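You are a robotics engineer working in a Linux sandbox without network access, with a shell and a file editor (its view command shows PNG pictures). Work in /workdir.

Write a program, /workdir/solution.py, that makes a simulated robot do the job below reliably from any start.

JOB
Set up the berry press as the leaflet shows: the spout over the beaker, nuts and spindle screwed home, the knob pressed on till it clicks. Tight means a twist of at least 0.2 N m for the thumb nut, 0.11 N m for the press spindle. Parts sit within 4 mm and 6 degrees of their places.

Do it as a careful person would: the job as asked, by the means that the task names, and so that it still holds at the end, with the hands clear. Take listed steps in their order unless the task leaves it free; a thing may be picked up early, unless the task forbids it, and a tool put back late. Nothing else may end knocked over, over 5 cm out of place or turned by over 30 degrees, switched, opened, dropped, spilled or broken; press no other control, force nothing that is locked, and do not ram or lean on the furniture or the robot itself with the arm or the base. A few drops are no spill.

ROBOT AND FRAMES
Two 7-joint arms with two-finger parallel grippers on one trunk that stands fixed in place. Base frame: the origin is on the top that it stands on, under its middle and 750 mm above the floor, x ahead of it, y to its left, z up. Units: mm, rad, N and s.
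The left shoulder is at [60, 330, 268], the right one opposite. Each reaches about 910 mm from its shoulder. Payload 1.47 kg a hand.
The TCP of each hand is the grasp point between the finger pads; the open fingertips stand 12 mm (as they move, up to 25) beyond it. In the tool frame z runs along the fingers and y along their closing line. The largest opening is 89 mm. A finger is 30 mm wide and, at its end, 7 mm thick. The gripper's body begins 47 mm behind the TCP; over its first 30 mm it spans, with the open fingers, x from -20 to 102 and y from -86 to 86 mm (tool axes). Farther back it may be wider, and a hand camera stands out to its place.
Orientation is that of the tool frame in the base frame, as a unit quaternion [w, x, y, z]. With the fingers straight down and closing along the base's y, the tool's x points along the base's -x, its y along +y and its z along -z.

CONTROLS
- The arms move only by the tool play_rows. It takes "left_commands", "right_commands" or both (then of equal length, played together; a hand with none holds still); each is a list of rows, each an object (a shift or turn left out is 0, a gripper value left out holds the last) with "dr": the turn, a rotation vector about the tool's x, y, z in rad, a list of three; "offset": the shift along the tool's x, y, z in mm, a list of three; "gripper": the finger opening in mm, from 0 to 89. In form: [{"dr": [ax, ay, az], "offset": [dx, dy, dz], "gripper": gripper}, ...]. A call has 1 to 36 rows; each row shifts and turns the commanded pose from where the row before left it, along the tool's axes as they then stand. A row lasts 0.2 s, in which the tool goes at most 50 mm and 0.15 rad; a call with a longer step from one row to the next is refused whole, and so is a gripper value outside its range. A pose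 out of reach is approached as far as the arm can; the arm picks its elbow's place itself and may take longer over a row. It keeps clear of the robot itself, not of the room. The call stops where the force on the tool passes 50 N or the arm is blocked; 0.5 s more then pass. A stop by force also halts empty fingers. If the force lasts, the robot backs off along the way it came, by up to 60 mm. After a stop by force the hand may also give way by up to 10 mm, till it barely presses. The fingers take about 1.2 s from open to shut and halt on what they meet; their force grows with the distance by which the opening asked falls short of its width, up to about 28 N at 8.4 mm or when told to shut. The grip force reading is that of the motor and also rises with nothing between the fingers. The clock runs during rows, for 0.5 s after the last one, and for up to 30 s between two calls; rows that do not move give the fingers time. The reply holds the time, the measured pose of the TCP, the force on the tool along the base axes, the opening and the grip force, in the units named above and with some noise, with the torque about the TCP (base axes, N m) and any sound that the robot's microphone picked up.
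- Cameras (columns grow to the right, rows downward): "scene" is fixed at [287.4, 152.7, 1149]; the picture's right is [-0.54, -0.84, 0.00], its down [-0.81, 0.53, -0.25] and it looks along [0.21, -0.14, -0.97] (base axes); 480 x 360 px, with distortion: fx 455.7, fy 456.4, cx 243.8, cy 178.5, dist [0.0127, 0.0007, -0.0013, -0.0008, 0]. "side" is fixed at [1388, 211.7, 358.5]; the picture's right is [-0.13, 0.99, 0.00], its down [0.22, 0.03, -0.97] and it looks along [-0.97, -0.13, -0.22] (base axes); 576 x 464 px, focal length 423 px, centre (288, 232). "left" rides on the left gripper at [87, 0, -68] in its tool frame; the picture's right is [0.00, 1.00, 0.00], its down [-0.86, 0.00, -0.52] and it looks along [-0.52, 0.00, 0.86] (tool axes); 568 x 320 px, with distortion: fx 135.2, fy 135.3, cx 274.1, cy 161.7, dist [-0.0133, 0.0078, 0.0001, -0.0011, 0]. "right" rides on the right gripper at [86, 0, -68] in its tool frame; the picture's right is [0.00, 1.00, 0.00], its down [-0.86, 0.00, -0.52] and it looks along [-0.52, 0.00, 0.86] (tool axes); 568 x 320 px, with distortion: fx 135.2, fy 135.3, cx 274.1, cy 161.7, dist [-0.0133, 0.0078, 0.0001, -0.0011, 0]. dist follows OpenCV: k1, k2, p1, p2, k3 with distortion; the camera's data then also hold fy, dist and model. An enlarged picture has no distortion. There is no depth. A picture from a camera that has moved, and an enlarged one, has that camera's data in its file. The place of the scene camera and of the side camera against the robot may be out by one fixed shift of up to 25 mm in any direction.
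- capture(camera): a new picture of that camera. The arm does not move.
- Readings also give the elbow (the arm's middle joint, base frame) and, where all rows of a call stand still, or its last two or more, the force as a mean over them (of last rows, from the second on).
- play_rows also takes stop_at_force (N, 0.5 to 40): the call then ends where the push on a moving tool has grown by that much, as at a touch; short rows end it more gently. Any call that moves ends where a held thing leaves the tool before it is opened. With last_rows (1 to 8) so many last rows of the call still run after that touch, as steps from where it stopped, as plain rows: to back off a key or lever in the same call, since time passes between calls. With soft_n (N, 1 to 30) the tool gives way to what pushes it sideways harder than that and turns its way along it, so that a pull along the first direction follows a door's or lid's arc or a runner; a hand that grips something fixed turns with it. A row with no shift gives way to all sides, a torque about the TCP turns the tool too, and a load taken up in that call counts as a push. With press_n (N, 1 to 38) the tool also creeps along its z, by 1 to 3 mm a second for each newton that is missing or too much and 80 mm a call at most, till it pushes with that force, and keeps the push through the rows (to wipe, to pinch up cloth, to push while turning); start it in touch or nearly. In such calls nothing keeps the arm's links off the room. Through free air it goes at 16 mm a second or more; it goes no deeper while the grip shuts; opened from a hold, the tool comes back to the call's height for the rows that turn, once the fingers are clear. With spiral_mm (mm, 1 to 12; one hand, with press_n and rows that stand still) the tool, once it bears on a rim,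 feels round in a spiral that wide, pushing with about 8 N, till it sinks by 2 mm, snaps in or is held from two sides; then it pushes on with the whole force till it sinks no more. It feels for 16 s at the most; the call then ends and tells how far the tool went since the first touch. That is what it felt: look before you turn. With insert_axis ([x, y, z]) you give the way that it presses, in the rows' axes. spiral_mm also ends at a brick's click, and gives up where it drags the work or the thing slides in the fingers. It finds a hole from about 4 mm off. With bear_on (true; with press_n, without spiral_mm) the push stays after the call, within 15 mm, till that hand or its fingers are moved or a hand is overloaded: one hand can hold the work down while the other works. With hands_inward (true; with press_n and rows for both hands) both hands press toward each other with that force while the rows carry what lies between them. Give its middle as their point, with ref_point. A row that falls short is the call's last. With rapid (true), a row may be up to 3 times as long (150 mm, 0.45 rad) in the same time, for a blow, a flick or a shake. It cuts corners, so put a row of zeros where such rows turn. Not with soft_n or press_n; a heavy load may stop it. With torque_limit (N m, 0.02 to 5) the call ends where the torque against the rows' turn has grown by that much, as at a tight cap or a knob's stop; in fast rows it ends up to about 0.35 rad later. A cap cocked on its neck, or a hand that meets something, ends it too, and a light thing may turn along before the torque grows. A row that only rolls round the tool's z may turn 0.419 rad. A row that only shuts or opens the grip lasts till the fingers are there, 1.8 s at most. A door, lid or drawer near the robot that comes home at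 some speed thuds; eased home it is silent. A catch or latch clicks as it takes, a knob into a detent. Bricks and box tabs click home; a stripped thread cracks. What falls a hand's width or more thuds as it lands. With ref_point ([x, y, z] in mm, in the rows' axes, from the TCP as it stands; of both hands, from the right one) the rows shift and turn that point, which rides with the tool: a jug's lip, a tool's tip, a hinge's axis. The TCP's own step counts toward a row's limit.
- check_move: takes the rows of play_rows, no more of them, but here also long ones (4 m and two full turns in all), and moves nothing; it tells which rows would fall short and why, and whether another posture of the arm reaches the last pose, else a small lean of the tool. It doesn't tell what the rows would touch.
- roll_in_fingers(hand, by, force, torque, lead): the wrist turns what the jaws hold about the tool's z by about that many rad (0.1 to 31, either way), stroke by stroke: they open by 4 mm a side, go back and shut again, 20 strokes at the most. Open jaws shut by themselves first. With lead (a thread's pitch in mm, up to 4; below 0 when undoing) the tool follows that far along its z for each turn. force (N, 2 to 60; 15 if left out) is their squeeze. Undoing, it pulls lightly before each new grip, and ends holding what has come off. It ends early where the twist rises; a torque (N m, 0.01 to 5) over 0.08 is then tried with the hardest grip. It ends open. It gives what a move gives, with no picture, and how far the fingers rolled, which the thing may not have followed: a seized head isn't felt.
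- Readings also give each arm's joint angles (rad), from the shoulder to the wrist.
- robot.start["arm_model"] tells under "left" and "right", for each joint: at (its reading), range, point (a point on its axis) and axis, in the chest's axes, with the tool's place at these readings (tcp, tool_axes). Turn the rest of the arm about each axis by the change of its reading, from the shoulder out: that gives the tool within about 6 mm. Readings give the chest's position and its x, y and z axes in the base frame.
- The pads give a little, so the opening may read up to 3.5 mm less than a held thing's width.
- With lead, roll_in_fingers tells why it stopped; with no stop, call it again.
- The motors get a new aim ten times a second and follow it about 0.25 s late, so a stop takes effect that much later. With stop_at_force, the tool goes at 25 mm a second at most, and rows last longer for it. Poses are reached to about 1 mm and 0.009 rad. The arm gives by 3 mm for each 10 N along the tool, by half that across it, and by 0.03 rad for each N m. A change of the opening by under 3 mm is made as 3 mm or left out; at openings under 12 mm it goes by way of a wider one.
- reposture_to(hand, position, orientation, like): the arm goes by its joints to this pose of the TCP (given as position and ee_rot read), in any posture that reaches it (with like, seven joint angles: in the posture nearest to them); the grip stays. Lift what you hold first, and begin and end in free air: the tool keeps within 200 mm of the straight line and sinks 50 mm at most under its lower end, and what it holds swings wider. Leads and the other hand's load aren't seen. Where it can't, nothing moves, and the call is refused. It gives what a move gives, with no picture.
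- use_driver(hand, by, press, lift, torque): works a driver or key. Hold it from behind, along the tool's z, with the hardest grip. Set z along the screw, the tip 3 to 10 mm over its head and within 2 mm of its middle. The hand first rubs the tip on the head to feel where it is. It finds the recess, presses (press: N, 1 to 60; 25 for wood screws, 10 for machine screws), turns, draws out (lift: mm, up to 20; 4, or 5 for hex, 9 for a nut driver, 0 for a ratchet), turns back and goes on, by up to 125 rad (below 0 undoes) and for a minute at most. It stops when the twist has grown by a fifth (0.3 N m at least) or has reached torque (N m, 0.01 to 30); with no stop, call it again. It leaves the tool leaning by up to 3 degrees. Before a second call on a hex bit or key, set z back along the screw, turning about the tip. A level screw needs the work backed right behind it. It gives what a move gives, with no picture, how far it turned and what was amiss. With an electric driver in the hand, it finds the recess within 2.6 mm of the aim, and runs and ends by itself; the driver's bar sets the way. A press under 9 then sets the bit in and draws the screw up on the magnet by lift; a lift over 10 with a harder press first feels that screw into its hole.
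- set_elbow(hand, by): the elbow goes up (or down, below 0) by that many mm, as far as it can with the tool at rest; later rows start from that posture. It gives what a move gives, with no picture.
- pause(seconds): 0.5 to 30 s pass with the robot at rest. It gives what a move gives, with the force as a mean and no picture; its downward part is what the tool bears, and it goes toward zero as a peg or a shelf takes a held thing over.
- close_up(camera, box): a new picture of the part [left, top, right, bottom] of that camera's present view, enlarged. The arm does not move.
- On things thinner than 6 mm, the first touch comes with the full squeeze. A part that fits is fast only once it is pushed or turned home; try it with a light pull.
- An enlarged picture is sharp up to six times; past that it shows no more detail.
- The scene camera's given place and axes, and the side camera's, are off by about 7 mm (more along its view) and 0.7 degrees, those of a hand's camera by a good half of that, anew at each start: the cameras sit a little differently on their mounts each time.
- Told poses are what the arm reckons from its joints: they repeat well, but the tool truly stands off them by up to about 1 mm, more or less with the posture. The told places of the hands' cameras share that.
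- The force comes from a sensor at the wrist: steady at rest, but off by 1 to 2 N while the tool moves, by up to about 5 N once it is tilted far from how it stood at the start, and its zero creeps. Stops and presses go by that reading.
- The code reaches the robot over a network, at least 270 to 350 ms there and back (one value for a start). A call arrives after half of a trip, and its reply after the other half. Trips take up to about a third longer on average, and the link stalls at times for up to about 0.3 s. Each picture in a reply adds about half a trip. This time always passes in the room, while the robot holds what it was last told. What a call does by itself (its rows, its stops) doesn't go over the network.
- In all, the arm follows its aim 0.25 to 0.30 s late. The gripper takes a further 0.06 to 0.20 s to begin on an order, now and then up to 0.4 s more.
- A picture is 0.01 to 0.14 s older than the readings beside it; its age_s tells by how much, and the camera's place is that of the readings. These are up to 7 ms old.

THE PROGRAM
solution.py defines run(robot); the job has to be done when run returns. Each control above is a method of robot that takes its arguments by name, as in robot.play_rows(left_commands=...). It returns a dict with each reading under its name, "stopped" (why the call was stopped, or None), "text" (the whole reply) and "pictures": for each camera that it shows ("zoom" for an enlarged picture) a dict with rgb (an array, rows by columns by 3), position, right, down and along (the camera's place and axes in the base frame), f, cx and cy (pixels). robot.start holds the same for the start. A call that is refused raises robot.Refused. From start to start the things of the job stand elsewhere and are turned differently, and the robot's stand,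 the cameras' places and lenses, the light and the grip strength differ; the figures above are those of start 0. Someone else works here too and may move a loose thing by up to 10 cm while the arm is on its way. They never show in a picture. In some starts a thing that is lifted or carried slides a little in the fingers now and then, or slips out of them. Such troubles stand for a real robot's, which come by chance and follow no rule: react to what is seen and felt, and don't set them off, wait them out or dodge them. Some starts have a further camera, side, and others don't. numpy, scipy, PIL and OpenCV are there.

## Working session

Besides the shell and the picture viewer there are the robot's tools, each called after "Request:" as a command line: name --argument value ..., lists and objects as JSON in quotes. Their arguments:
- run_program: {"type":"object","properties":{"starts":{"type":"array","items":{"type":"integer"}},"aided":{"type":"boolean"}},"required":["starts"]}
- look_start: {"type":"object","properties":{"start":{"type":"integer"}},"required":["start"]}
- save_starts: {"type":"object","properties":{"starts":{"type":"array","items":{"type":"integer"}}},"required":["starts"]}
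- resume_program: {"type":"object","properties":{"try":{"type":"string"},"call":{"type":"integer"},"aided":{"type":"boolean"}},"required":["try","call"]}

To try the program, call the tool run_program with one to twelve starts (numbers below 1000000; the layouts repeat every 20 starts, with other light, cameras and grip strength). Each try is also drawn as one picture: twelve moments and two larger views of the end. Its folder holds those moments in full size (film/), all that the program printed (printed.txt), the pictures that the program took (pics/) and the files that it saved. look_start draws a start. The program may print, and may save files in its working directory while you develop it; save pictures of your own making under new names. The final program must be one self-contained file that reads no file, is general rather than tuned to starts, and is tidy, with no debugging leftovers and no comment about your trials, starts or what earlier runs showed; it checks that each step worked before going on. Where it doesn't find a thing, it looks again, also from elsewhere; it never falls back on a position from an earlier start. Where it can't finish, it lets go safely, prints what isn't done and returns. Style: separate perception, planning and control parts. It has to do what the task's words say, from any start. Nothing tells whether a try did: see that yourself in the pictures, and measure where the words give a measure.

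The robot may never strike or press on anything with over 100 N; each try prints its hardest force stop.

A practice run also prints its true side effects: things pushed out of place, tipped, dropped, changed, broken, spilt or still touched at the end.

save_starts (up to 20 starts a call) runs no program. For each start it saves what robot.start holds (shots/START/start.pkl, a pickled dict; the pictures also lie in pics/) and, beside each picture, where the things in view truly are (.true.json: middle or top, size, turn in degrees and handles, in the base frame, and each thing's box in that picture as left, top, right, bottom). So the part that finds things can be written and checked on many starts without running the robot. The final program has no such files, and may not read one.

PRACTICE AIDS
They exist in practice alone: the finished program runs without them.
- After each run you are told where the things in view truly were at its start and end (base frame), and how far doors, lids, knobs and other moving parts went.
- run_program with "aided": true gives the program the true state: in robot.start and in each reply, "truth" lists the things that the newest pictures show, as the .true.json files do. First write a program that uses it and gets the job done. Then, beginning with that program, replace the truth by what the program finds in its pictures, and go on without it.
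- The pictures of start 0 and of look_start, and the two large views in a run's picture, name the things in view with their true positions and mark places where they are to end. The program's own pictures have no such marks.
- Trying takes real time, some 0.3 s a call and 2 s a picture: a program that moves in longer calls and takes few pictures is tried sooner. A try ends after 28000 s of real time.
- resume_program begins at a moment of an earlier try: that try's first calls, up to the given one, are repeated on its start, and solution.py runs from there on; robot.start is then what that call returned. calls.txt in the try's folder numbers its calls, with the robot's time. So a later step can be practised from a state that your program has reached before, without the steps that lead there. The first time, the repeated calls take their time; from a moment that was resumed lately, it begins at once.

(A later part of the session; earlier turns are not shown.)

Request:
run_program --starts '[61,63,64,68,69,70]' --aided true

```text
start 61: the program ran to its end; ended at 1537 s after 681 calls; force stops 0; side effects: none; picture: runs/026_start61/film.png
truly, at the start (base frame, mm): juice beaker middle [486.0, -123.0, 32.0], turned -179.0 degrees; juice pan middle [224.0, -314.0, 24.0], turned -40.0 degrees; currant basket middle [151.0, -186.0, 42.0], turned 59.0 degrees; pressing plate middle [805.0, 197.0, 30.0], turned 157.0 degrees; cross beam middle [508.0, 327.0, 19.0], turned -40.0 degrees; thumb nut middle [484.0, 187.0, 20.0], turned 43.0 degrees; thumb nut middle [711.0, 77.0, 20.0], turned 116.0 degrees; press spindle middle [455.0, 276.0, 22.0], turned 108.0 degrees; star knob middle [651.0, 169.0, 25.0], turned 122.0 degrees; press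 leaflet middle [226.0, 242.0, 133.0], turned 46.0 degrees; press stand middle [414.0, 53.0, 101.0], turned 45.0 degrees; press work board middle [435.0, 32.0, 17.0], turned 45.0 degrees; spinner lid middle [503.0, 649.0, 156.0], turned to -0.0 degrees (shut 0.0, open 100.0)
truly, at the end (base frame, mm): juice beaker middle [463.0, 4.0, 44.0], turned 43.0 degrees; juice pan middle [406.0, 61.0, 84.0], turned 46.0 degrees; currant basket middle [396.0, 72.0, 106.0], turned 134.0 degrees; pressing plate middle [397.0, 72.0, 136.0], turned 126.0 degrees; cross beam middle [396.0, 70.0, 169.0], turned 45.0 degrees; thumb nut middle [457.0, 133.0, 184.0], turned 161.0 degrees; thumb nut middle [333.0, 9.0, 184.0], turned 140.0 degrees; press spindle middle [396.0, 70.0, 193.0], turned -175.0 degrees; star knob middle [396.0, 70.0, 234.0], turned 90.0 degrees; press stand middle [413.0, 53.0, 101.0], turned 45.0 degrees; press leaflet middle [237.0, 229.0, 133.0], turned 47.0 degrees; press work board middle [435.0, 32.0, 17.0], turned 45.0 degrees
truly, parts that move: spinner lid turns from 0 (shut) to 100 (open) degrees: -0 at the start, -0 to -0 on the way, -0 at the end; coffee mill crank turns from 0 (shut) to 360 (open) degrees: -0 at the start, -0 to -0 on the way, -0 at the end; spinner basket turns from 0 (shut) to 360 (open) degrees: -0 at the start, -0 to -0 on the way, -0 at the end
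[ 1.  -0.6 -0.4] tilt84.5/85
spindle: the fingers met something on the way down
  RECOVER t 1207.6 tcp [441.9 270.7  49.9] w 18.0 was [419.8 262.8  17.9]
  SEARCHED (array([419.5, 261.7,  17.9]), 'err[ 0.6 -1.4 -0.4] tilt84.5/85') TRUE [([455.0, 276.0, 22.0], 85)]
> spindle t1221 STOP at[419.5 261.7  17.9] w12/19 lean15 cost 3.2+8.0+0.0
  look spindle s0.65 d[-1.   5.1 -0. ] err[ 0.5  1.  -0.4] tilt84.5/85
  look spindle s0.63 d[-0.4  1.4 -0.2] err[ 0.3  0.8 -0.6] tilt84.5/85
  hand s0.55 d[-0.1 -0.1 -1.1] [-0.6 -0.2  0.2] err[ 1.4  0.1 -1. ] tilt83.9/85
  seat d[0. 0. 0.] 0.00
  lower True d[ 0.2 -0.3 -0.9] F[0.7 0.4 1.1] w13.9
  SEARCHED (array([ 252.9, -118.6,   18. ]), 'err[ 0.1 -0.2 -0.4] tilt84.5/85') TRUE [([267.0, -154.0, 22.0], 85)]
> spindle t1279 VIA at[ 252.9 -118.6   18. ] w25/37 lean25 cost 0.6+0.0+1.8
  look spindle s0.70 d[-2.7  0.3 -0.4] err[-0.9  0.8 -0.8] tilt84.5/85
  look spindle s0.45 d[-1.6 -0.6 -0.1] err[-1.5  0.6 -0.9] tilt84.5/85
  hand s0.54 d[-0.6 -0.1  0. ] [-0.1  0.3 -0.1] err[ 1.4 -0.6  0.2] y-23.3 tilt1.6/1
  seat d[-1.2  1.7  0.1] 0.11
  SPIRAL d[  1.3  -2.1 -21.4] 5s stopped in row 3 (left hand): it sank and bears again, or is held from two sides; the commanded pose is now the measured one
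  lower True d[ 0.7 -2.5 -0.3] F[1.3 0.7 1.4] w24.8
> spindle t1334  at[472.1 235.5  12. ] w22/40 lean0 cost 0.0+1.3+0.0
  look spindle s0.69 d[-1.4  1.5 -0.1] err[ 0.6  0.  -0.6] y29.7 tilt0.0/0
  look spindle s0.67 d[-0.1  0.4  0.1] err[ 0.5  0.4 -0.5] y29.3 tilt0.0/0
  hand s0.42 d[-0.2  0.6 -0.2] [ 0.6  0.2 -0. ] err[ 0.6 -0.2 -0.6] y29.4 tilt0.7/0
  seat d[-0.9 -0.3  0.2] -0.10
  lower True d[-0.6 -0.  -0.4] F[1.2 1.5 0.6] w21.7
   roll 3.74 z227.2 F[1.6 1.3 0.7] T-0.09 w21.7 the amount asked; th
   roll 0.01 z228.2 F[ 0.4 -0.3  0.4] T0.19 w21.7 
  real 2638s
spindle: in place
> knob t1465  at[651.9 167.9  11.9] w52/67 lean0 cost 0.0+0.2+0.2
  look knob s0.54 d[0.4 0.9 0.1] err[ 1.3 -0.2 -0. ] y-1.2 tilt0.0/0
  look knob s0.65 d[ 1.3 -0.1  1.4] err[2.7 0.7 1.4] y-0.5 tilt0.1/0
  hand s0.60 d[ 0.  -0.1  0.2] [-0.2 -0.2 -0.2] err[ 2.  -0.6  1.8] y-0.9 tilt0.3/0
  seat d[-1.1 -0.3 -0.1] -0.14
  SPIRAL d[ 1.1 -0.9 -8.3] 3s stopped in row 3 (left hand): it sank and bears again, or is held from two sides; the commanded pose is now the measured one
  lower True d[ 2.3 -0.9  0.6] F[ 0.4 -0.3  1.1] w52.1
  look knob s0.71 d[-1.1  0.   0.2] err[ 1.3 -0.4  0.6] y-0.3 tilt0.0/0
   HEARD snap t 1530.8
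   pressed 19.4
  real 2752s
knob: in place

start 63: the program ran to its end; ended at 983 s after 439 calls; force stops 0; side effects: none; picture: runs/026_start63/film.png
truly, at the start (base frame, mm): juice beaker middle [355.0, -187.0, 32.0], turned -18.0 degrees; juice pan middle [271.0, -87.0, 24.0], turned -125.0 degrees; currant basket middle [168.0, -228.0, 42.0], turned 90.0 degrees; pressing plate middle [659.0, 61.0, 30.0], turned 23.0 degrees; cross beam middle [790.0, 207.0, 19.0], turned -146.0 degrees; thumb nut middle [503.0, -72.0, 20.0], turned -48.0 degrees; thumb nut middle [535.0, -23.0, 20.0], turned -160.0 degrees; press spindle middle [596.0, 133.0, 22.0], turned -79.0 degrees; star knob middle [473.0, -136.0, 25.0], turned 125.0 degrees; press stand middle [414.0, 53.0, 101.0], turned 45.0 degrees; press leaflet middle [242.0, 262.0, 133.0], turned 45.0 degrees; press work board middle [435.0, 32.0, 17.0], turned 45.0 degrees
truly, at the end (base frame, mm): juice beaker middle [462.0, 3.0, 44.0], turned -29.0 degrees; juice pan middle [406.0, 59.0, 84.0], turned 46.0 degrees; currant basket middle [396.0, 70.0, 106.0], turned 165.0 degrees; pressing plate middle [397.0, 70.0, 136.0], turned 52.0 degrees; cross beam middle [396.0, 71.0, 169.0], turned -135.0 degrees; thumb nut middle [332.0, 8.0, 184.0], turned 29.0 degrees; thumb nut middle [457.0, 133.0, 184.0], turned 107.0 degrees; press spindle middle [396.0, 71.0, 193.0], turned 171.0 degrees; star knob middle [396.0, 71.0, 234.0], turned 150.0 degrees; press stand middle [412.0, 53.0, 101.0], turned 45.0 degrees; press work board middle [434.0, 32.0, 17.0], turned 45.0 degrees; press leaflet middle [241.0, 260.0, 133.0], turned 45.0 degrees
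truly, parts that move: spinner lid turns from 0 (shut) to 100 (open) degrees: -0 at the start, -0 to -0 on the way, -0 at the end; spinner basket turns from 0 (shut) to 360 (open) degrees: -0 at the start, -0 to -0 on the way, -0 at the end
 amount asked; th
   roll 0.01 z203.2 F[-0.8 -0.5 -0.3] T0.24 w27.6 
   roll 0.14 z202.4 F[-1.8  1.3 -0.2] T-0.18 w26.0 the amount asked; th
   roll 0.01 z204.0 F[-0.5 -0.7 -0.2] T0.27 w26.0 
   roll 0.01 z204.0 F[ 0.9 -1.1 -0.3] T0.39 w26.0 
  real 1240s
thumb nut: in place
> spindle t655 STOP at[633.7 139.1  17.9] w12/24 lean0 cost 1.0+1.9+0.1
  look spindle s0.71 d[-0.5  3.2  0.3] err[-0.3  1.1 -0.2] tilt84.5/85
  look spindle s0.66 d[-0.2 -0.5  0.3] err[-0.6  0.1  0.1] tilt84.6/85
  hand s0.53 d[-0.1 -0.2  1.6] [0.3 1.1 0.6] err[0.9 0.4 1.3] tilt86.0/85
  seat d[0. 0. 0.] 0.00
  lower True d[ 0.2 -0.   2.2] F[-1.1 -0.3  0.3] w14.0
  SEARCHED (array([582.6, 207.3,  17.9]), 'err[-0.8  0.8 -0.4] tilt84.5/85') TRUE [([621.0, 199.0, 22.0], 85)]
> spindle t711 VIA at[582.6 207.3  17.9] w25/37 lean18 cost 0.0+1.4+2.5
  look spindle s0.72 d[ 0.6  0.9 -0.3] err[-0.5  0.6 -0.7] tilt84.5/85
  look spindle s0.66 d[ 0.8  2.  -0.3] err[ 0.   1.4 -1. ] tilt84.6/85
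  hand s0.61 d[-1.7 -0.3  1.7] [-0.2  1.   0.1] err[0.4 1.1 0.8] y-29.8 tilt2.4/1
  seat d[ 0.9 -0.7  0.2] -0.15
  SPIRAL d[ -0.8   0.1 -20.1] 5s stopped in row 3 (left hand): it sank and bears again, or is held from two sides; the commanded pose is now the measured one
  lower True d[-2.3  0.3 -0. ] F[-2.3 -1.4  0.9] w24.8
> spindle t766  at[468.  237.6  12.3] w22/40 lean0 cost 0.0+1.3+0.0
  look spindle s0.61 d[ 2.3 -1.1 -0.2] err[ 0.3  0.5 -0.4] y-29.5 tilt0.0/0
  look spindle s0.70 d[ 0.1 -0.4 -0.1] err[ 0.3  0.1 -0.5] y-29.6 tilt0.0/0
  hand s0.41 d[-0.4  0.8 -0.1] [0.7 0.5 0.1] err[ 1.2  1.3 -0.7] y-29.6 tilt1.0/1
  seat d[-1.3 -0.3 -0. ] 0.02
  lower True d[-0.4 -0.7  0.5] F[-0.7 -0.5  0.2] w21.6
   roll 3.96 z227.1 F[-0.9 -0.8 -0.4] T-0.11 w21.6 the amount asked; th
   roll 0.01 z228.1 F[-0.8 -0.8 -0.3] T0.2 w21.6 
  real 1640s
spindle: in place
> knob t906  at[ 473.4 -134.4   12. ] w52/67 lean0 cost 0.0+0.0+0.2
  look knob s0.51 d[ 0.1 -2.3  0. ] err[0.5 0.2 0.1] y-0.1 tilt0.0/0
  look knob s0.65 d[ 0.6 -0.8  1.4] err[ 1.  -1.6  1.5] y-0.1 tilt0.1/0
  hand s0.61 d[0.1 0.1 0.2] [-0.1  0.   0.1] err[ 1.9 -1.1  1.4] y0.3 tilt0.1/0
  seat d[-2.1 -1.1  0.1] 0.08
  SPIRAL d[ 1.8 -1.  -9.4] 4s stopped in row 3 (left hand): it sank and bears again, or is held from two sides; the commanded pose is now the measured one
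  lower True d[ 1.6 -1.   0.8] F[-0.8 -0.5  0.6] w52.0
  look knob s0.72 d[-0.2  0.5  0.2] err[ 0.9 -0.4  0.8] y1.7 tilt0.0/0
   HEARD snap t 976.8
   pressed 25.7
  real 1777s
knob: in place

start 64: the program ran to its end; ended at 901 s after 385 calls; force stops 0; side effects: none; picture: runs/026_start64/film.png
truly, at the start (base frame, mm): juice beaker middle [355.0, -216.0, 32.0], turned 55.0 degrees; juice pan middle [119.0, -124.0, 24.0], turned -144.0 degrees; currant basket middle [253.0, -30.0, 42.0], turned -39.0 degrees; pressing plate middle [552.0, 180.0, 30.0], turned 94.0 degrees; cross beam middle [583.0, 293.0, 19.0], turned 130.0 degrees; thumb nut middle [481.0, -96.0, 20.0], turned 148.0 degrees; thumb nut middle [708.0, 285.0, 20.0], turned 26.0 degrees; press spindle middle [603.0, 109.0, 22.0], turned 90.0 degrees; star knob middle [636.0, 355.0, 25.0], turned 163.0 degrees; press leaflet middle [249.0, 267.0, 133.0], turned 46.0 degrees; press stand middle [414.0, 53.0, 101.0], turned 45.0 degrees; spinner lid middle [503.0, 649.0, 156.0], turned to -0.0 degrees (shut 0.0, open 100.0); press work board middle [435.0, 32.0, 17.0], turned 45.0 degrees; spinner basket middle [499.0, 654.0, 80.0], turned to -0.0 degrees (shut 0.0, open 360.0)
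truly, at the end (base frame, mm): juice beaker middle [463.0, 3.0, 44.0], turned 84.0 degrees; juice pan middle [405.0, 59.0, 84.0], turned 44.0 degrees; currant basket middle [395.0, 70.0, 106.0], turned 35.0 degrees; pressing plate middle [396.0, 70.0, 136.0], turned 108.0 degrees; cross beam middle [395.0, 69.0, 169.0], turned -135.0 degrees; thumb nut middle [333.0, 8.0, 184.0], turned 161.0 degrees; thumb nut middle [458.0, 132.0, 184.0], turned -103.0 degrees; press spindle middle [395.0, 69.0, 193.0], turned -176.0 degrees; star knob middle [395.0, 69.0, 234.0], turned 144.0 degrees; press stand middle [413.0, 52.0, 101.0], turned 45.0 degrees; press work board middle [435.0, 32.0, 17.0], turned 45.0 degrees; press leaflet middle [249.0, 267.0, 133.0], turned 47.0 degrees
truly, parts that move: spinner lid turns from 0 (shut) to 100 (open) degrees: -0 at the start, -0 to -0 on the way, -0 at the end; spinner basket turns from 0 (shut) to 360 (open) degrees: -0 at the start, -0 to -0 on the way, -0 at the end; coffee mill crank turns from 0 (shut) to 360 (open) degrees: -0 at the start, -0 to -0 on the way, -0 at the end
 -0.6] tilt0.0/0
  look thumb nut s0.91 d[-0.7 -0.5 -0.1] err[-1.   0.8 -0.7] tilt0.0/0
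  hand s0.88 d[-0.   0.   0.2] [ 0. -0. -0.] err[ 0.6  0.5 -1.4] tilt0.3/0
  seat d[-0.5  0.6  0.2] 0.30
  lower True d[-0.3 -0.4 -1.3] F[ 1.7  1.2 -0.8] w27.4
   roll 5.22 z210.9 F[ 5.4  2.8 -0.2] T0.02 w28.1 
   roll 5.23 z207.3 F[ 7.1  2.8 -0.1] T0.03 w27.8 
   roll 0.50 z202.6 F[ 2.3 -2.4 -0.3] T0.03 w26.3 the amount asked; th
   roll 0.01 z203.8 F[-2.1 -1.8  0.3] T0.4 w26.6 
  real 905s
thumb nut: in place
> thumb nut t488  at[480.6 -95.8  12. ] w27/42 lean0 cost 0.0+0.0+0.9
  look thumb nut s0.92 d[ 0.3 -0.  -0.4] err[-0.2  0.2 -0.5] tilt0.0/0
  look thumb nut s0.91 d[-0.6 -0.1 -0.2] err[ 0.2  1.1 -0.7] tilt0.0/0
  hand s0.94 d[-0. -0. -0.] [-0.  0.  0.] err[-0.1  0.  -0.5] tilt0.2/0
  seat d[-0.5 -1.3 -0.1] 0.23
  lower True d[-0.4  0.5 -1.5] F[-0.6  1.4 -0.4] w26.6
   roll 3.35 z204.2 F[1. 0. 0.] T-0.01 w26.6 the amount asked; th
   roll 0.01 z204.5 F[ 0.4 -0.4 -0.3] T0.46 w26.6 
  real 1215s
thumb nut: in place
> spindle t636 VIA at[565.1 111.2  17.4] w25/37 lean18 cost 0.0+1.1+2.5
  look spindle s0.73 d[-1.7 -3.5 -0.2] err[-1.2 -0.7 -1.1] tilt84.5/85
  look spindle s0.53 d[-0.1 -1.1 -0.2] err[-1.3 -0.9 -1.3] tilt84.5/85
  hand s0.66 d[-1.6 -0.4  0.9] [-0.4  1.3  0.1] err[1.1 0.  0.4] y-29.6 tilt2.0/1
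  seat d[ 1.5 -0.   0.1] -0.11
  lower True d[-1.4 -0.4  0.1] F[ 0.9 -0.3  0.1] w24.8
> spindle t686  at[470.1 237.2  11.9] w22/40 lean0 cost 0.0+1.3+0.0
  look spindle s0.71 d[ 0.1  0.3 -0.2] err[ 0.2  0.5 -0.8] y-29.6 tilt0.0/0
  look spindle s0.71 d[ 0.7 -0.4  0.1] err[ 0.9  0.1 -0.7] y-29.2 tilt0.0/0
  hand s0.45 d[-0.2  0.6 -0.1] [0.6 0.2 0. ] err[ 0.7  0.7 -1. ] y-29.9 tilt0.6/0
  seat d[-1.2 -0.4  0.1] 0.36
  lower True d[-0.3 -0.4 -0.2] F[ 0.7  1.6 -1. ] w21.5
   roll 3.69 z227.4 F[ 0.  -0.9  0.2] T-0.1 w21.5 the amount asked; th
   roll 0.01 z228.6 F[ 0.6  0.  -0.1] T0.16 w21.5 
   roll 0.01 z228.6 F[ 0.6  0.1 -0.3] T0.19 w21.5 
  real 1536s
spindle: in place
> knob t826  at[637.1 355.7  12.1] w52/67 lean0 cost 0.0+1.3+0.2
  look knob s0.47 d[ 0.1 -0.9  0.1] err[ 1.2 -0.2  0.2] y0.3 tilt0.0/0
  look knob s0.56 d[ 1.1 -0.4  1.1] err[ 2.3 -0.6  1.3] y-0.1 tilt0.1/0
  hand s0.33 d[0.1 0.2 0.5] [-0.1  0.  -0.3] err[ 2.4 -0.8  1.7] y4.4 tilt0.5/0
  seat d[-1.3 -1.1 -0. ] 0.32
  lower True d[ 1.3 -0.4  2.9] F[ 1.7 -0.6 -0.6] w51.4
  look knob s0.64 d[0.  0.1 0.2] err[1.1 0.2 0.8] y-0.2 tilt0.0/0
   HEARD snap t 894.6
   pressed 23.1
  real 1657s
knob: in place

start 68: the program ran to its end; ended at 1167 s after 525 calls; force stops 0; side effects: none; picture: runs/026_start68/film.png
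truly, at the start (base frame, mm): juice beaker middle [173.0, -124.0, 32.0], turned -58.0 degrees; juice pan middle [269.0, -35.0, 24.0], turned 45.0 degrees; currant basket middle [342.0, -240.0, 42.0], turned 14.0 degrees; pressing plate middle [767.0, 146.0, 30.0], turned 142.0 degrees; cross beam middle [564.0, 336.0, 19.0], turned -47.0 degrees; thumb nut middle [617.0, 202.0, 20.0], turned 158.0 degrees; thumb nut middle [699.0, 352.0, 20.0], turned 116.0 degrees; press spindle middle [482.0, -67.0, 22.0], turned -53.0 degrees; star knob middle [612.0, -12.0, 25.0], turned 80.0 degrees; press leaflet middle [250.0, 267.0, 133.0], turned 47.0 degrees; press stand middle [449.0, 88.0, 101.0], turned 45.0 degrees; press work board middle [470.0, 67.0, 17.0], turned 45.0 degrees
truly, at the end (base frame, mm): juice beaker middle [500.0, 40.0, 44.0], turned -1.0 degrees; juice pan middle [442.0, 97.0, 84.0], turned 43.0 degrees; currant basket middle [431.0, 106.0, 106.0], turned 86.0 degrees; pressing plate middle [431.0, 105.0, 136.0], turned 180.0 degrees; cross beam middle [433.0, 108.0, 169.0], turned 44.0 degrees; thumb nut middle [370.0, 48.0, 184.0], turned 158.0 degrees; thumb nut middle [496.0, 170.0, 184.0], turned -37.0 degrees; press spindle middle [433.0, 108.0, 193.0], turned -175.0 degrees; star knob middle [433.0, 108.0, 234.0], turned 74.0 degrees; press stand middle [450.0, 91.0, 101.0], turned 44.0 degrees; press work board middle [470.0, 67.0, 17.0], turned 45.0 degrees; press leaflet middle [247.0, 269.0, 133.0], turned 47.0 degrees
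truly, parts that move: coffee mill crank turns from 0 (shut) to 360 (open) degrees: -0 at the start, -0 to -0 on the way, -0 at the end; spinner lid turns from 0 (shut) to 100 (open) degrees: -0 at the start, -0 to -0 on the way, -0 at the end; spinner basket turns from 0 (shut) to 360 (open) degrees: -0 at the start, -0 to -0 on the way, -0 at the end
-0. -0. -0.] [-0.  0.  0.] err[ 0.5  0.1 -0.2] tilt0.2/0
  seat d[0.8 3.6 0. ] -0.50
  SPIRAL d[-0.8  1.3 -5.1] 6s stopped in row 3 (left hand): it sank and bears again, or is held from two sides; the commanded pose is now the measured one
  lower True d[-0.9  0.6 -1.2] F[0.9 0.8 0.3] w27.7
   roll 3.32 z203.7 F[ 1.6  0.4 -0.1] T-0.07 w25.9 the amount asked; th
   roll 0.01 z204.1 F[ 2.  -0.5 -0.3] T0.35 w25.9 
  real 1580s
thumb nut: in place
> spindle t837 STOP at[514.1 -45.8  17.7] w12/24 lean0 cost 1.0+1.7+0.4
  look spindle s0.73 d[ 0.3  1.1 -0. ] err[ 0.   0.2 -0.6] tilt84.5/85
  look spindle s0.64 d[-0.1 -0.1  0. ] err[-0.2  0.4 -0.6] tilt84.5/85
  hand s0.62 d[ 0.1 -0.1  0.9] [-0.5  0.5  0.2] err[ 0.9  0.9 -0. ] tilt85.3/85
  seat d[0. 0. 0.] 0.00
  lower True d[-0.1  0.3  0.3] F[0.7 1.2 0.3] w14.0
  SEARCHED (array([633.8, 203.7,  18. ]), 'err[ 0.6 -0.1 -0.3] tilt84.5/85') TRUE [([658.0, 233.0, 22.0], 85)]
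> spindle t896 VIA at[633.8 203.7  18. ] w25/37 lean18 cost 0.0+1.9+2.4
  look spindle s0.71 d[ 0.1 -0.6 -0.1] err[ 0.2 -0.2 -0.4] tilt84.5/85
  look spindle s0.62 d[-2.3  2.8 -0.1] err[-0.3  1.  -0.5] tilt84.5/85
  hand s0.63 d[ 0.2 -0.2 -1.6] [-0.2  0.3 -0. ] err[ 2.5  2.3 -0.2] y29.7 tilt3.5/1
  seat d[0. 0. 0.] 0.00
  SPIRAL d[  1.4   2.9 -22. ] 7s stopped in row 3 (left hand): it sank and bears again, or is held from two sides; the commanded pose is now the measured one
  lower True d[ 0.5  2.8 -0.7] F[0.1 1.4 2. ] w24.8
> spindle t955  at[506.6 275.5  11.8] w22/40 lean0 cost 0.0+1.4+0.0
  look spindle s0.65 d[ 0.1 -3.5 -0.1] err[ 0.7 -0.1 -0.8] y29.6 tilt0.1/0
  look spindle s0.70 d[-0.1  0.   0.1] err[ 0.6 -0.1 -0.7] y29.5 tilt0.1/0
  hand s0.48 d[-0.2  0.6  0.1] [0.6 0.2 0.1] err[ 1.2  0.9 -0.6] y29.6 tilt0.8/0
  seat d[1.8 3.  0.2] -0.82
  lower True d[-0.7 -0.1 -0.2] F[ 1.6  0.8 -1.2] w21.6
   roll 3.86 z227.6 F[ 0.9 -0.1  0.4] T-0.11 w21.6 the amount asked; th
   roll 0.01 z228.1 F[0.6 0.2 0.1] T0.18 w21.6 
  real 2041s
spindle: in place
> knob t1093  at[612.6 -11.9  11.9] w52/67 lean0 cost 0.0+0.1+0.2
  look knob s0.46 d[ 0.3 -0.4  0. ] err[ 0.9 -0.3 -0. ] y-0.4 tilt0.0/0
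  look knob s0.57 d[-0.3 -1.1  0.6] err[ 1.6 -1.5  0.6] y-0.4 tilt0.0/0
  hand s0.62 d[0.2 0.4 0.5] [0.4 0.4 0.2] err[ 1.3 -0.2  1.3] y0.3 tilt0.8/0
  seat d[1.3 2.8 0. ] -0.87
  lower True d[ 0.4 -0.7  0.4] F[0.5 0.2 0.8] w51.8
  look knob s0.66 d[ 0.3 -0.2  0.2] err[ 1.  -1.4  0.9] y-0.6 tilt0.0/0
   HEARD snap t 1161.3
   pressed 28.3
  real 2170s
knob: in place

start 69: the program ran to its end; ended at 1030 s after 446 calls; force stops 0; side effects: none; picture: runs/026_start69/film.png
truly, at the start (base frame, mm): juice beaker middle [177.0, -190.0, 32.0], turned -138.0 degrees; juice pan middle [233.0, -71.0, 24.0], turned 45.0 degrees; currant basket middle [226.0, -293.0, 42.0], turned 149.0 degrees; pressing plate middle [715.0, 293.0, 30.0], turned 92.0 degrees; cross beam middle [590.0, 272.0, 19.0], turned 135.0 degrees; thumb nut middle [718.0, 82.0, 20.0], turned -81.0 degrees; thumb nut middle [529.0, 236.0, 20.0], turned -94.0 degrees; press spindle middle [602.0, -29.0, 22.0], turned -47.0 degrees; star knob middle [614.0, 363.0, 25.0], turned 88.0 degrees; press leaflet middle [226.0, 242.0, 133.0], turned 46.0 degrees; press stand middle [414.0, 53.0, 101.0], turned 45.0 degrees; press work board middle [435.0, 32.0, 17.0], turned 45.0 degrees
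truly, at the end (base frame, mm): juice beaker middle [463.0, 3.0, 44.0], turned -112.0 degrees; juice pan middle [407.0, 60.0, 84.0], turned 45.0 degrees; currant basket middle [397.0, 70.0, 106.0], turned -154.0 degrees; pressing plate middle [398.0, 69.0, 136.0], turned 96.0 degrees; cross beam middle [397.0, 70.0, 169.0], turned 45.0 degrees; thumb nut middle [334.0, 8.0, 184.0], turned -145.0 degrees; thumb nut middle [459.0, 133.0, 184.0], turned 133.0 degrees; press spindle middle [397.0, 70.0, 193.0], turned -172.0 degrees; star knob middle [397.0, 70.0, 234.0], turned 75.0 degrees; press stand middle [414.0, 53.0, 101.0], turned 45.0 degrees; press leaflet middle [228.0, 215.0, 133.0], turned 46.0 degrees; press work board middle [435.0, 32.0, 17.0], turned 45.0 degrees
truly, parts that move: coffee mill crank turns from 0 (shut) to 360 (open) degrees: -0 at the start, -0 to -0 on the way, -0 at the end; spinner lid turns from 0 (shut) to 100 (open) degrees: -0 at the start, -0 to -0 on the way, -0 at the end; spinner basket turns from 0 (shut) to 360 (open) degrees: -0 at the start, -0 to -0 on the way, -0 at the end
458.0, 133.0, 184.0], 0)]
> thumb nut t579  at[718.5  81.   11.5] w27/42 lean0 cost 0.0+1.9+0.9
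  look thumb nut s0.90 d[-0.5 -0.1 -0.2] err[-0.  -1.1 -0.6] tilt0.0/0
thumb nut: a move was cut short: stopped in row 12 (left hand): the arm was blocked (upper arm on something outside); the commanded pose is now the measured one
  RECOVER t 594.0 tcp [714.6  83.4  66.2] w 42.0 was [718.   80.9  11.4]
  SEARCHED (array([718.6,  80.9,  11.2]), 'err[ 0.6 -1.1 -0.8] tilt0.0/0') TRUE [([718.0, 82.0, 20.0], 0), ([458.0, 133.0, 184.0], 0)]
> thumb nut t608  at[718.6  80.9  11.2] w27/42 lean0 cost 0.0+2.0+0.9
  look thumb nut s0.92 d[ 0.  -1.2 -0.1] err[ 0.7 -2.3 -0.9] tilt0.0/0
  look thumb nut s0.92 d[-0.5 -0.6  0.3] err[ 0.1 -1.9 -0.6] tilt0.0/0
  hand s0.94 d[-0.  0.  0.] [ 0.  0. -0.] err[-0.4 -1.7 -1.3] tilt0.2/0
  seat d[-0.7 -0.3  0.1] -0.02
  lower True d[-0.9  0.  -1.2] F[-2.1  1.7  0.6] w25.5
   roll 3.19 z203.2 F[-1.3  0.5 -0.3] T0.0 w26.9 the amount asked; th
   roll 0.01 z204.8 F[-0.6 -0.2 -0.2] T0.39 w26.9 
  real 1324s
thumb nut: in place
> spindle t761 VIA at[630.6  -3.4  17.7] w25/37 lean25 cost 0.6+0.2+1.6
  look spindle s0.59 d[ 0.6 -1.1  0. ] err[ 0.  -1.5 -0.6] tilt84.5/85
  look spindle s0.38 d[ 3.2 -0.9 -0. ] err[ 1.9 -1.  -0.6] tilt84.5/85
  hand s0.66 d[-1.3 -1.  -0.4] [-0.2  0.7  0.2] err[ 2.  -1.1  0.4] y26.3 tilt1.0/0
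  seat d[ 3.  -0.8 -0. ] -0.19
  lower True d[0.2 0.3 0.4] F[-2.   0.   2.5] w24.9
> spindle t816  at[472.6 235.4  12.1] w22/40 lean0 cost 0.0+1.3+0.0
  look spindle s0.71 d[-1.  -0.3 -0.3] err[ 0.6 -0.9 -0.7] y-29.5 tilt0.0/0
  look spindle s0.66 d[ 1.  -0.8  0. ] err[ 1.6 -1.7 -0.7] y-29.5 tilt0.0/1
  hand s0.44 d[-0.4  0.4 -0.6] [ 0.5  0.2 -0. ] err[ 0.  -0.4 -0.6] y-29.7 tilt0.7/0
  seat d[ 0.1 -0.1  0.3] -0.09
  lower True d[-0.2  0.1 -0.4] F[-0.3  0.  -0.1] w21.6
   roll 3.71 z227.1 F[-0.5 -0.1  0.1] T-0.02 w21.6 the amount asked; th
   roll 0.01 z228.3 F[-0.4  0.1 -0.4] T0.18 w21.6 
  real 1654s
spindle: in place
> knob t951  at[614.9 361.7  12.1] w52/67 lean0 cost 0.0+1.2+0.2
  look knob s0.53 d[ 0.5 -1.6  0.3] err[ 0.4 -3.   0.4] y0.6 tilt0.0/0
  look knob s0.61 d[ 0.6 -0.8  1.3] err[ 2.1 -2.8  1.7] y0.3 tilt0.1/0
  hand s0.60 d[ 0.   0.1 -0. ] [ 0.2  0.2 -0. ] err[ 1.  -2.2  1.2] y0.2 tilt0.4/0
  seat d[-0.2 -0.7  0.1] -0.09
  lower True d[ 0.3 -0.7  0.8] F[ 0.5 -0.7 -0.5] w52.1
  look knob s0.60 d[ 0.5 -0.3  0.4] err[ 0.8 -1.9  1.1] y0.2 tilt0.0/0
   HEARD snap t 1023.4
   pressed 27.4
  real 1791s
knob: in place

start 70: the program ran to its end; ended at 1069 s after 443 calls; force stops 0; side effects: none; picture: runs/026_start70/film.png
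truly, at the start (base frame, mm): juice beaker middle [148.0, -185.0, 32.0], turned 3.0 degrees; juice pan middle [233.0, -71.0, 24.0], turned 45.0 degrees; currant basket middle [235.0, -320.0, 42.0], turned -101.0 degrees; pressing plate middle [776.0, 176.0, 30.0], turned -114.0 degrees; cross beam middle [635.0, 327.0, 19.0], turned 11.0 degrees; thumb nut middle [584.0, 132.0, 20.0], turned -60.0 degrees; thumb nut middle [547.0, 220.0, 20.0], turned -105.0 degrees; press spindle middle [691.0, 114.0, 22.0], turned -83.0 degrees; star knob middle [561.0, -60.0, 25.0], turned 121.0 degrees; press leaflet middle [240.0, 256.0, 133.0], turned 46.0 degrees; press stand middle [414.0, 53.0, 101.0], turned 45.0 degrees; press work board middle [435.0, 32.0, 17.0], turned 45.0 degrees
truly, at the end (base frame, mm): juice beaker middle [463.0, 3.0, 44.0], turned 33.0 degrees; juice pan middle [406.0, 59.0, 84.0], turned 44.0 degrees; currant basket middle [395.0, 70.0, 106.0], turned -41.0 degrees; pressing plate middle [395.0, 69.0, 136.0], turned -114.0 degrees; cross beam middle [396.0, 69.0, 169.0], turned 45.0 degrees; thumb nut middle [334.0, 8.0, 184.0], turned -62.0 degrees; thumb nut middle [458.0, 132.0, 184.0], turned 134.0 degrees; press spindle middle [396.0, 69.0, 193.0], turned 5.0 degrees; star knob middle [396.0, 69.0, 234.0], turned 150.0 degrees; press stand middle [414.0, 53.0, 101.0], turned 45.0 degrees; press work board middle [435.0, 32.0, 17.0], turned 45.0 degrees; press leaflet middle [241.0, 254.0, 133.0], turned 47.0 degrees
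truly, parts that move: coffee mill crank turns from 0 (shut) to 360 (open) degrees: -0 at the start, -0 to -0 on the way, -0 at the end; spinner lid turns from 0 (shut) to 100 (open) degrees: -0 at the start, -0 to -0 on the way, -0 at the end; spinner basket turns from 0 (shut) to 360 (open) degrees: -0 at the start, -0 to -0 on the way, -0 at the end
t d[ 0.9 -0.4  0. ] 0.09
  SPIRAL d[-1.2  1.  -0.8] 17s None
  lower False d[-1.3  1.2 19.6] F[-1.  -0.4  4.2] w24.9
  hand s0.50 d[-2.1 -0.6  4.3] [-0.5  1.4  0.1] err[0.7 1.4 1.6] y29.6 tilt1.7/7
  seat d[ 0.8 -0.3  0. ] 0.15
  SPIRAL d[ 0.9 -7.7 -0.2] 17s None
  lower False d[ 0.8 -8.  23.5] F[1.8 0.9 3.8] w24.9
  hand s0.41 d[ 7.9  1.8 -9.9] [-0.1  0.1 -0.1] err[10.6  3.2 -8.6] y28.9 tilt0.5/12
  seat d[ 0.8 -0.4  0. ] -0.20
  SPIRAL d[ -3.5  -7.3 -25.7] 14s stopped in row 3 (left hand): it sank and bears again, or is held from two sides; the commanded pose is now the measured one
  lower False d[ -4.   -7.6 -12. ] F[ 0.3 -1.   0.4] w21.6
spindle: it doesn't go into its seat
  RECOVER t 721.0 tcp [444.8 230.3 129.6] w 21.6 was [477.4 238.   42.9]
  SEARCHED (array([740.2, 112.6,  17.8]), 'err[-0.8 -1.  -0.5] tilt84.5/85') TRUE [([703.0, 109.0, 22.0], 85)]
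> spindle t782 VIA at[740.2 112.6  17.8] w25/37 lean25 cost 0.6+0.6+2.7
  look spindle s0.66 d[ 1.1  1.4 -0.4] err[ 0.4 -0.2 -1. ] tilt84.5/85
  look spindle s0.41 d[ 0.6 -2.3 -0. ] err[ 0.8 -1.7 -1. ] tilt84.5/85
  hand s0.37 d[ 0.4 -0.  -1.4] [ 0.4 -0.8 -0. ] err[-1.5 -2.2 -0.9] y29.3 tilt2.8/1
  seat d[-0.  -1.6  0.1] -0.18
  SPIRAL d[  0.    1.1 -18.6] 22s None
  lower True d[ 1.4  0.8 -2.5] F[ -1.1 -10.8   0.4] w25.2
> spindle t857  at[470.5 236.4  12.2] w22/40 lean0 cost 0.0+1.6+0.0
  look spindle s0.68 d[-0.9  0.3 -0.1] err[-0.3 -0.4 -0.4] y28.2 tilt0.0/0
  look spindle s0.74 d[0. 0. 0.] err[-0.3 -0.3 -0.4] y29.2 tilt0.0/0
  hand s0.42 d[-0.   0.5 -0.1] [0.4 0.1 0. ] err[ 0.1 -0.1 -0.5] y29.4 tilt0.5/0
  seat d[ 0.2 -0.8  0. ] 0.10
  lower True d[ 0.5  0.6 -0. ] F[-1.2  0.4 -0.6] w21.6
   roll 3.66 z226.9 F[-1.4 -0.1 -0.9] T-0.07 w21.6 the amount asked; th
   roll 0.00 z228.5 F[-0.8 -0.3 -1.2] T0.2 w21.6 
  real 1863s
spindle: in place
> knob t991  at[559.9 -61.2  12. ] w52/67 lean0 cost 0.0+0.0+0.2
  look knob s0.62 d[ 1.2 -0.2  0.6] err[ 0.2 -1.4  0.6] y0.0 tilt0.0/0
  look knob s0.65 d[ 0.3 -1.2  0.8] err[ 0.5 -1.6  1.4] y-0.3 tilt0.1/0
  hand s0.62 d[ 0.1  0.1 -0.1] [ 0.  -0.   0.3] err[ 1.2 -1.2  1. ] y-0.5 tilt0.2/0
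  seat d[-0.2 -0.9 -0.1] 0.04
  SPIRAL d[ 2.1 -0.7 -9.5] 4s stopped in row 3 (left hand): it sank and bears again, or is held from two sides; the commanded pose is now the measured one
  lower True d[ 2.6 -1.   0.6] F[-1.1 -0.1 -0.6] w51.9
  look knob s0.77 d[-1.3  1.2  0.5] err[ 0.6 -0.9  1. ] y-0.3 tilt0.0/0
   HEARD snap t 1062.9
   pressed 26.9
  real 1998s
knob: in place
```

```bash
cd /workdir && cat > ev.sh <<'E'
for d in runs/$1_start*; do echo "== $d"; grep -nE "^[a-z ]+: |RECOVER|SEARCHED|Stopped|Not done|HEARD|lower False|missing|Traceback|Error" $d/printed.txt | grep -v "in place" | grep -v "HEARD snap" | cut -c1-${2:-170}; done
E
sh ev.sh 026; grep -c SPIRAL runs/026*/printed.txt
```

```text
== runs/026_start61
1:survey missing: [] stand [396.6  71.    0. ] block [170.2  64.6  11.9] mount [0.8 0.6 2.5] t 41.2
5:beaker: a move was cut short: stopped in row 6 (left hand): the held thing left the tool; the commanded pose is now the measured one
6:  RECOVER t 90.7 tcp [ 486.9 -122.7  112.8] w 21.1 was [ 487.2 -122.5   11.6]
7:  SEARCHED (array([ 486.7, -121.8,   51.8]), 'err[ 0.7  0.2 -0.2] tilt180.0/0') TRUE [([486.0, -122.0, 32.0], 0)]
14:  SEARCHED (array([ 368.4, -162.2,   37.9]), 'err[1.4 0.  2.9] tilt90.0/90') TRUE [([347.0, -162.0, 35.0], 90)]
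21:  SEARCHED (array([ 343.5, -161.2,   11.8]), 'err[ 0.5 -0.2 -0.2] tilt0.1/180') TRUE [([343.0, -161.0, 32.0], 180)]
29:beaker: it sits off its place
30:  RECOVER t 287.8 tcp [463.9   2.  126.1] w 60.1 was [465.4   1.5  24.1]
31:  SEARCHED (array([464.2,   2.1,  23.7]), 'err[ 0.2 -0.9 -0.3] tilt0.0/180') TRUE [([464.0, 3.0, 44.0], 180)]
45:pan: it isn't in the fingers
46:  RECOVER t 376.1 tcp [ 272.9 -257.5  330.2] w 10.5 was [ 233.7 -302.1   11. ]
47:   HEARD thud t 378.5
48:  SEARCHED (array([ 250.9, -308.3,   11.1]), 'err[ 0.1 -0.2 -0.9] y-0.1 tilt0.1/0') TRUE [([237.0, -314.0, 24.0], 0)]
54:  lower False d[-0.2  0.  -3.3] F[-0.4  0.   0.6] w4.7
94:  SEARCHED (array([ 268. , -157. ,   11.8]), 'err[ 0.  -0.  -0.2] tilt0.0/0') TRUE [([268.0, -157.0, 20.0], 0), ([711.0, 77.0, 20.0], 0)]
109:thumb nut: a move was cut short: stopped in row 14 (left hand): the arm was blocked (upper arm on something outside); the commanded pose is now the measured one
110:  RECOVER t 814.8 tcp [712.5  77.8  49.7] w 41.9 was [710.9  77.2  11.5]
111:  SEARCHED (array([710.5,  76.5,  11.9]), 'err[-0.5 -0.5 -0.1] tilt0.0/0') TRUE [([457.0, 133.0, 184.0], 0), ([711.0, 77.0, 20.0], 0)]
117:  lower False d[ 0.1  0.5 -8.2] F[ 0.7  0.4 -0.3] w25.7
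120:  lower False d[-0.7 -0.5 -8. ] F[ 0.5  0.2 -0.1] w25.7
123:  lower False d[ 0.1  0.4 -8. ] F[ 0.5  0.5 -0.4] w25.7
124:thumb nut: it doesn't go into its seat
125:  RECOVER t 894.9 tcp [331.5   4.2 250.9] w 25.7 was [334.4   7.2 208.9]
126:  SEARCHED (array([711. ,  76.1,  11.9]), 'err[-0.  -0.9 -0.1] tilt0.0/0') TRUE [([457.0, 133.0, 184.0], 0), ([711.0, 77.0, 20.0], 0)]
148:spindle: the fingers met something on the way down
149:  RECOVER t 1175.4 tcp [447.3 272.4  51.2] w 18.0 was [420.5 262.6  18.3]
150:  SEARCHED (array([419.3, 261.4,  18. ]), 'err[ 0.4 -1.6 -0.3] tilt84.5/85') TRUE [([455.0, 276.0, 22.0], 85)]
153:spindle: the fingers met something on the way down
154:  RECOVER t 1207.6 tcp [441.9 270.7  49.9] w 18.0 was [419.8 262.8  17.9]
155:  SEARCHED (array([419.5, 261.7,  17.9]), 'err[ 0.6 -1.4 -0.4] tilt84.5/85') TRUE [([455.0, 276.0, 22.0], 85)]
162:  SEARCHED (array([ 252.9, -118.6,   18. ]), 'err[ 0.1 -0.2 -0.4] tilt84.5/85') TRUE [([267.0, -154.0, 22.0], 85)]
== runs/026_start63
1:survey missing: [] stand [396.2  71.8   0. ] block [169.5  65.2  12.2] mount [1.2 1.1 2.5] t 39.5
4:beaker: it isn't where it was
5:  RECOVER t 79.4 tcp [ 357.1 -185.5   91.5] w 60.0 was [ 356.7 -185.7   11.6]
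6:  SEARCHED (array([ 280.1, -248. ,   11.6]), 'err[ 0.1  2.  -0.4] tilt0.1/0') TRUE [([280.0, -250.0, 32.0], 0)]
89:  SEARCHED (array([582.6, 207.3,  17.9]), 'err[-0.8  0.8 -0.4] tilt84.5/85') TRUE [([621.0, 199.0, 22.0], 85)]
== runs/026_start64
1:survey missing: [] stand [396.   71.4   0. ] block [169.8  65.5  11.8] mount [-2.3 -1.8 -6.3] t 39.4
4:beaker: it isn't where it was
5:  RECOVER t 79.4 tcp [ 354.7 -216.    91.2] w 59.9 was [ 354.9 -215.9   11.8]
6:  SEARCHED (array([ 285.6, -224.6,   11.6]), 'err[-0.4  0.4 -0.4] tilt0.1/0') TRUE [([286.0, -225.0, 32.0], 0)]
== runs/026_start68
1:survey missing: [] stand [431.8 106.3   0. ] block [170.1  65.3  11.8] mount [ -0.9   1.4 -11.3] t 39.1
35:  lower False d[-1.2 -2.1 12. ] F[ 1.9  0.6 -1.8] w21.6
38:  lower False d[ 0.3 -0.3 25.8] F[ 0.  -0.1 -1.4] w21.6
41:  lower False d[-0.7 -0.9 25.5] F[-0.2  0.  -1.6] w21.6
42:plate: it doesn't go into its seat
43:  RECOVER t 285.2 tcp [426.1 101.  191. ] w 21.6 was [430.1 103.5 156.1]
44:  SEARCHED (array([764.1, 147.7,  12. ]), 'err[ 0.1  0.7 -0.1] tilt0.0/0') TRUE [([764.0, 147.0, 30.0], 0)]
102:  SEARCHED (array([633.8, 203.7,  18. ]), 'err[ 0.6 -0.1 -0.3] tilt84.5/85') TRUE [([658.0, 233.0, 22.0], 85)]
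== runs/026_start69
1:survey missing: [] stand [396.3  69.9   0. ] block [169.5  64.9  12.1] mount [-2.8 -0.5  2.3] t 39.4
14:pan: a move was cut short: stopped in row 6 (left hand): the held thing left the tool; the commanded pose is now the measured one
15:  RECOVER t 137.4 tcp [180.2 -18.3 100.7] w 0.0 was [224.1 -60.   11.1]
16:  SEARCHED (array([221.1, -57.6,  11. ]), 'err[-0.2 -0.1 -0.9] y0.7 tilt0.1/0') TRUE [([232.0, -68.0, 24.0], 0)]
47:beam: a move was cut short: stopped in row 7 (left hand): the held thing left the tool; the commanded pose is now the measured one
48:  RECOVER t 314.2 tcp [590.8 270.6 107.6] w 14.0 was [590.5 270.1  12.1]
49:  SEARCHED (array([590.8, 271.1,  11.9]), 'err[ 0.8 -0.9 -0.1] y0.3 tilt0.2/0') TRUE [([590.0, 272.0, 19.0], 0)]
71:thumb nut: a move was cut short: stopped in row 8 (left hand): the arm was blocked (upper arm on something outside); the commanded pose is now the measured one
72:  RECOVER t 553.2 tcp [720.3  80.9 104.8] w 42.0 was [719.3  81.3  11.9]
73:  SEARCHED (array([718.8,  80.8,  11.7]), 'err[ 0.8 -1.2 -0.3] tilt0.0/0') TRUE [([718.0, 82.0, 20.0], 0), ([458.0, 133.0, 184.0], 0)]
75:thumb nut: a move was cut short: stopped in row 10 (left hand): the arm was blocked (upper arm on something outside); the commanded pose is now the measured one
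76:  RECOVER t 570.1 tcp [720.7  80.4  91.7] w 42.0 was [718.8  80.8  11.7]
77:  SEARCHED (array([718.5,  81. ,  11.5]), 'err[ 0.5 -1.  -0.5] tilt0.0/0') TRUE [([718.0, 82.0, 20.0], 0), ([458.0, 133.0, 184.0], 0)]
80:thumb nut: a move was cut short: stopped in row 12 (left hand): the arm was blocked (upper arm on something outside); the commanded pose is now the measured one
81:  RECOVER t 594.0 tcp [714.6  83.4  66.2] w 42.0 was [718.   80.9  11.4]
82:  SEARCHED (array([718.6,  80.9,  11.2]), 'err[ 0.6 -1.1 -0.8] tilt0.0/0') TRUE [([718.0, 82.0, 20.0], 0), ([458.0, 133.0, 184.0], 0)]
== runs/026_start70
1:survey missing: [] stand [395.1  70.3   0. ] block [169.9  66.8  12.1] mount [ 0.1 -1.4  1.3] t 37.2
73:  lower False d[-1.3  1.2 19.6] F[-1.  -0.4  4.2] w24.9
77:  lower False d[ 0.8 -8.  23.5] F[1.8 0.9 3.8] w24.9
81:  lower False d[ -4.   -7.6 -12. ] F[ 0.3 -1.   0.4] w21.6
82:spindle: it doesn't go into its seat
83:  RECOVER t 721.0 tcp [444.8 230.3 129.6] w 21.6 was [477.4 238.   42.9]
84:  SEARCHED (array([740.2, 112.6,  17.8]), 'err[-0.8 -1.  -0.5] tilt84.5/85') TRUE [([703.0, 109.0, 22.0], 85)]
runs/026_start61/printed.txt:5
runs/026_start63/printed.txt:3
runs/026_start64/printed.txt:0
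runs/026_start68/printed.txt:4
runs/026_start69/printed.txt:1
runs/026_start70/printed.txt:5
```

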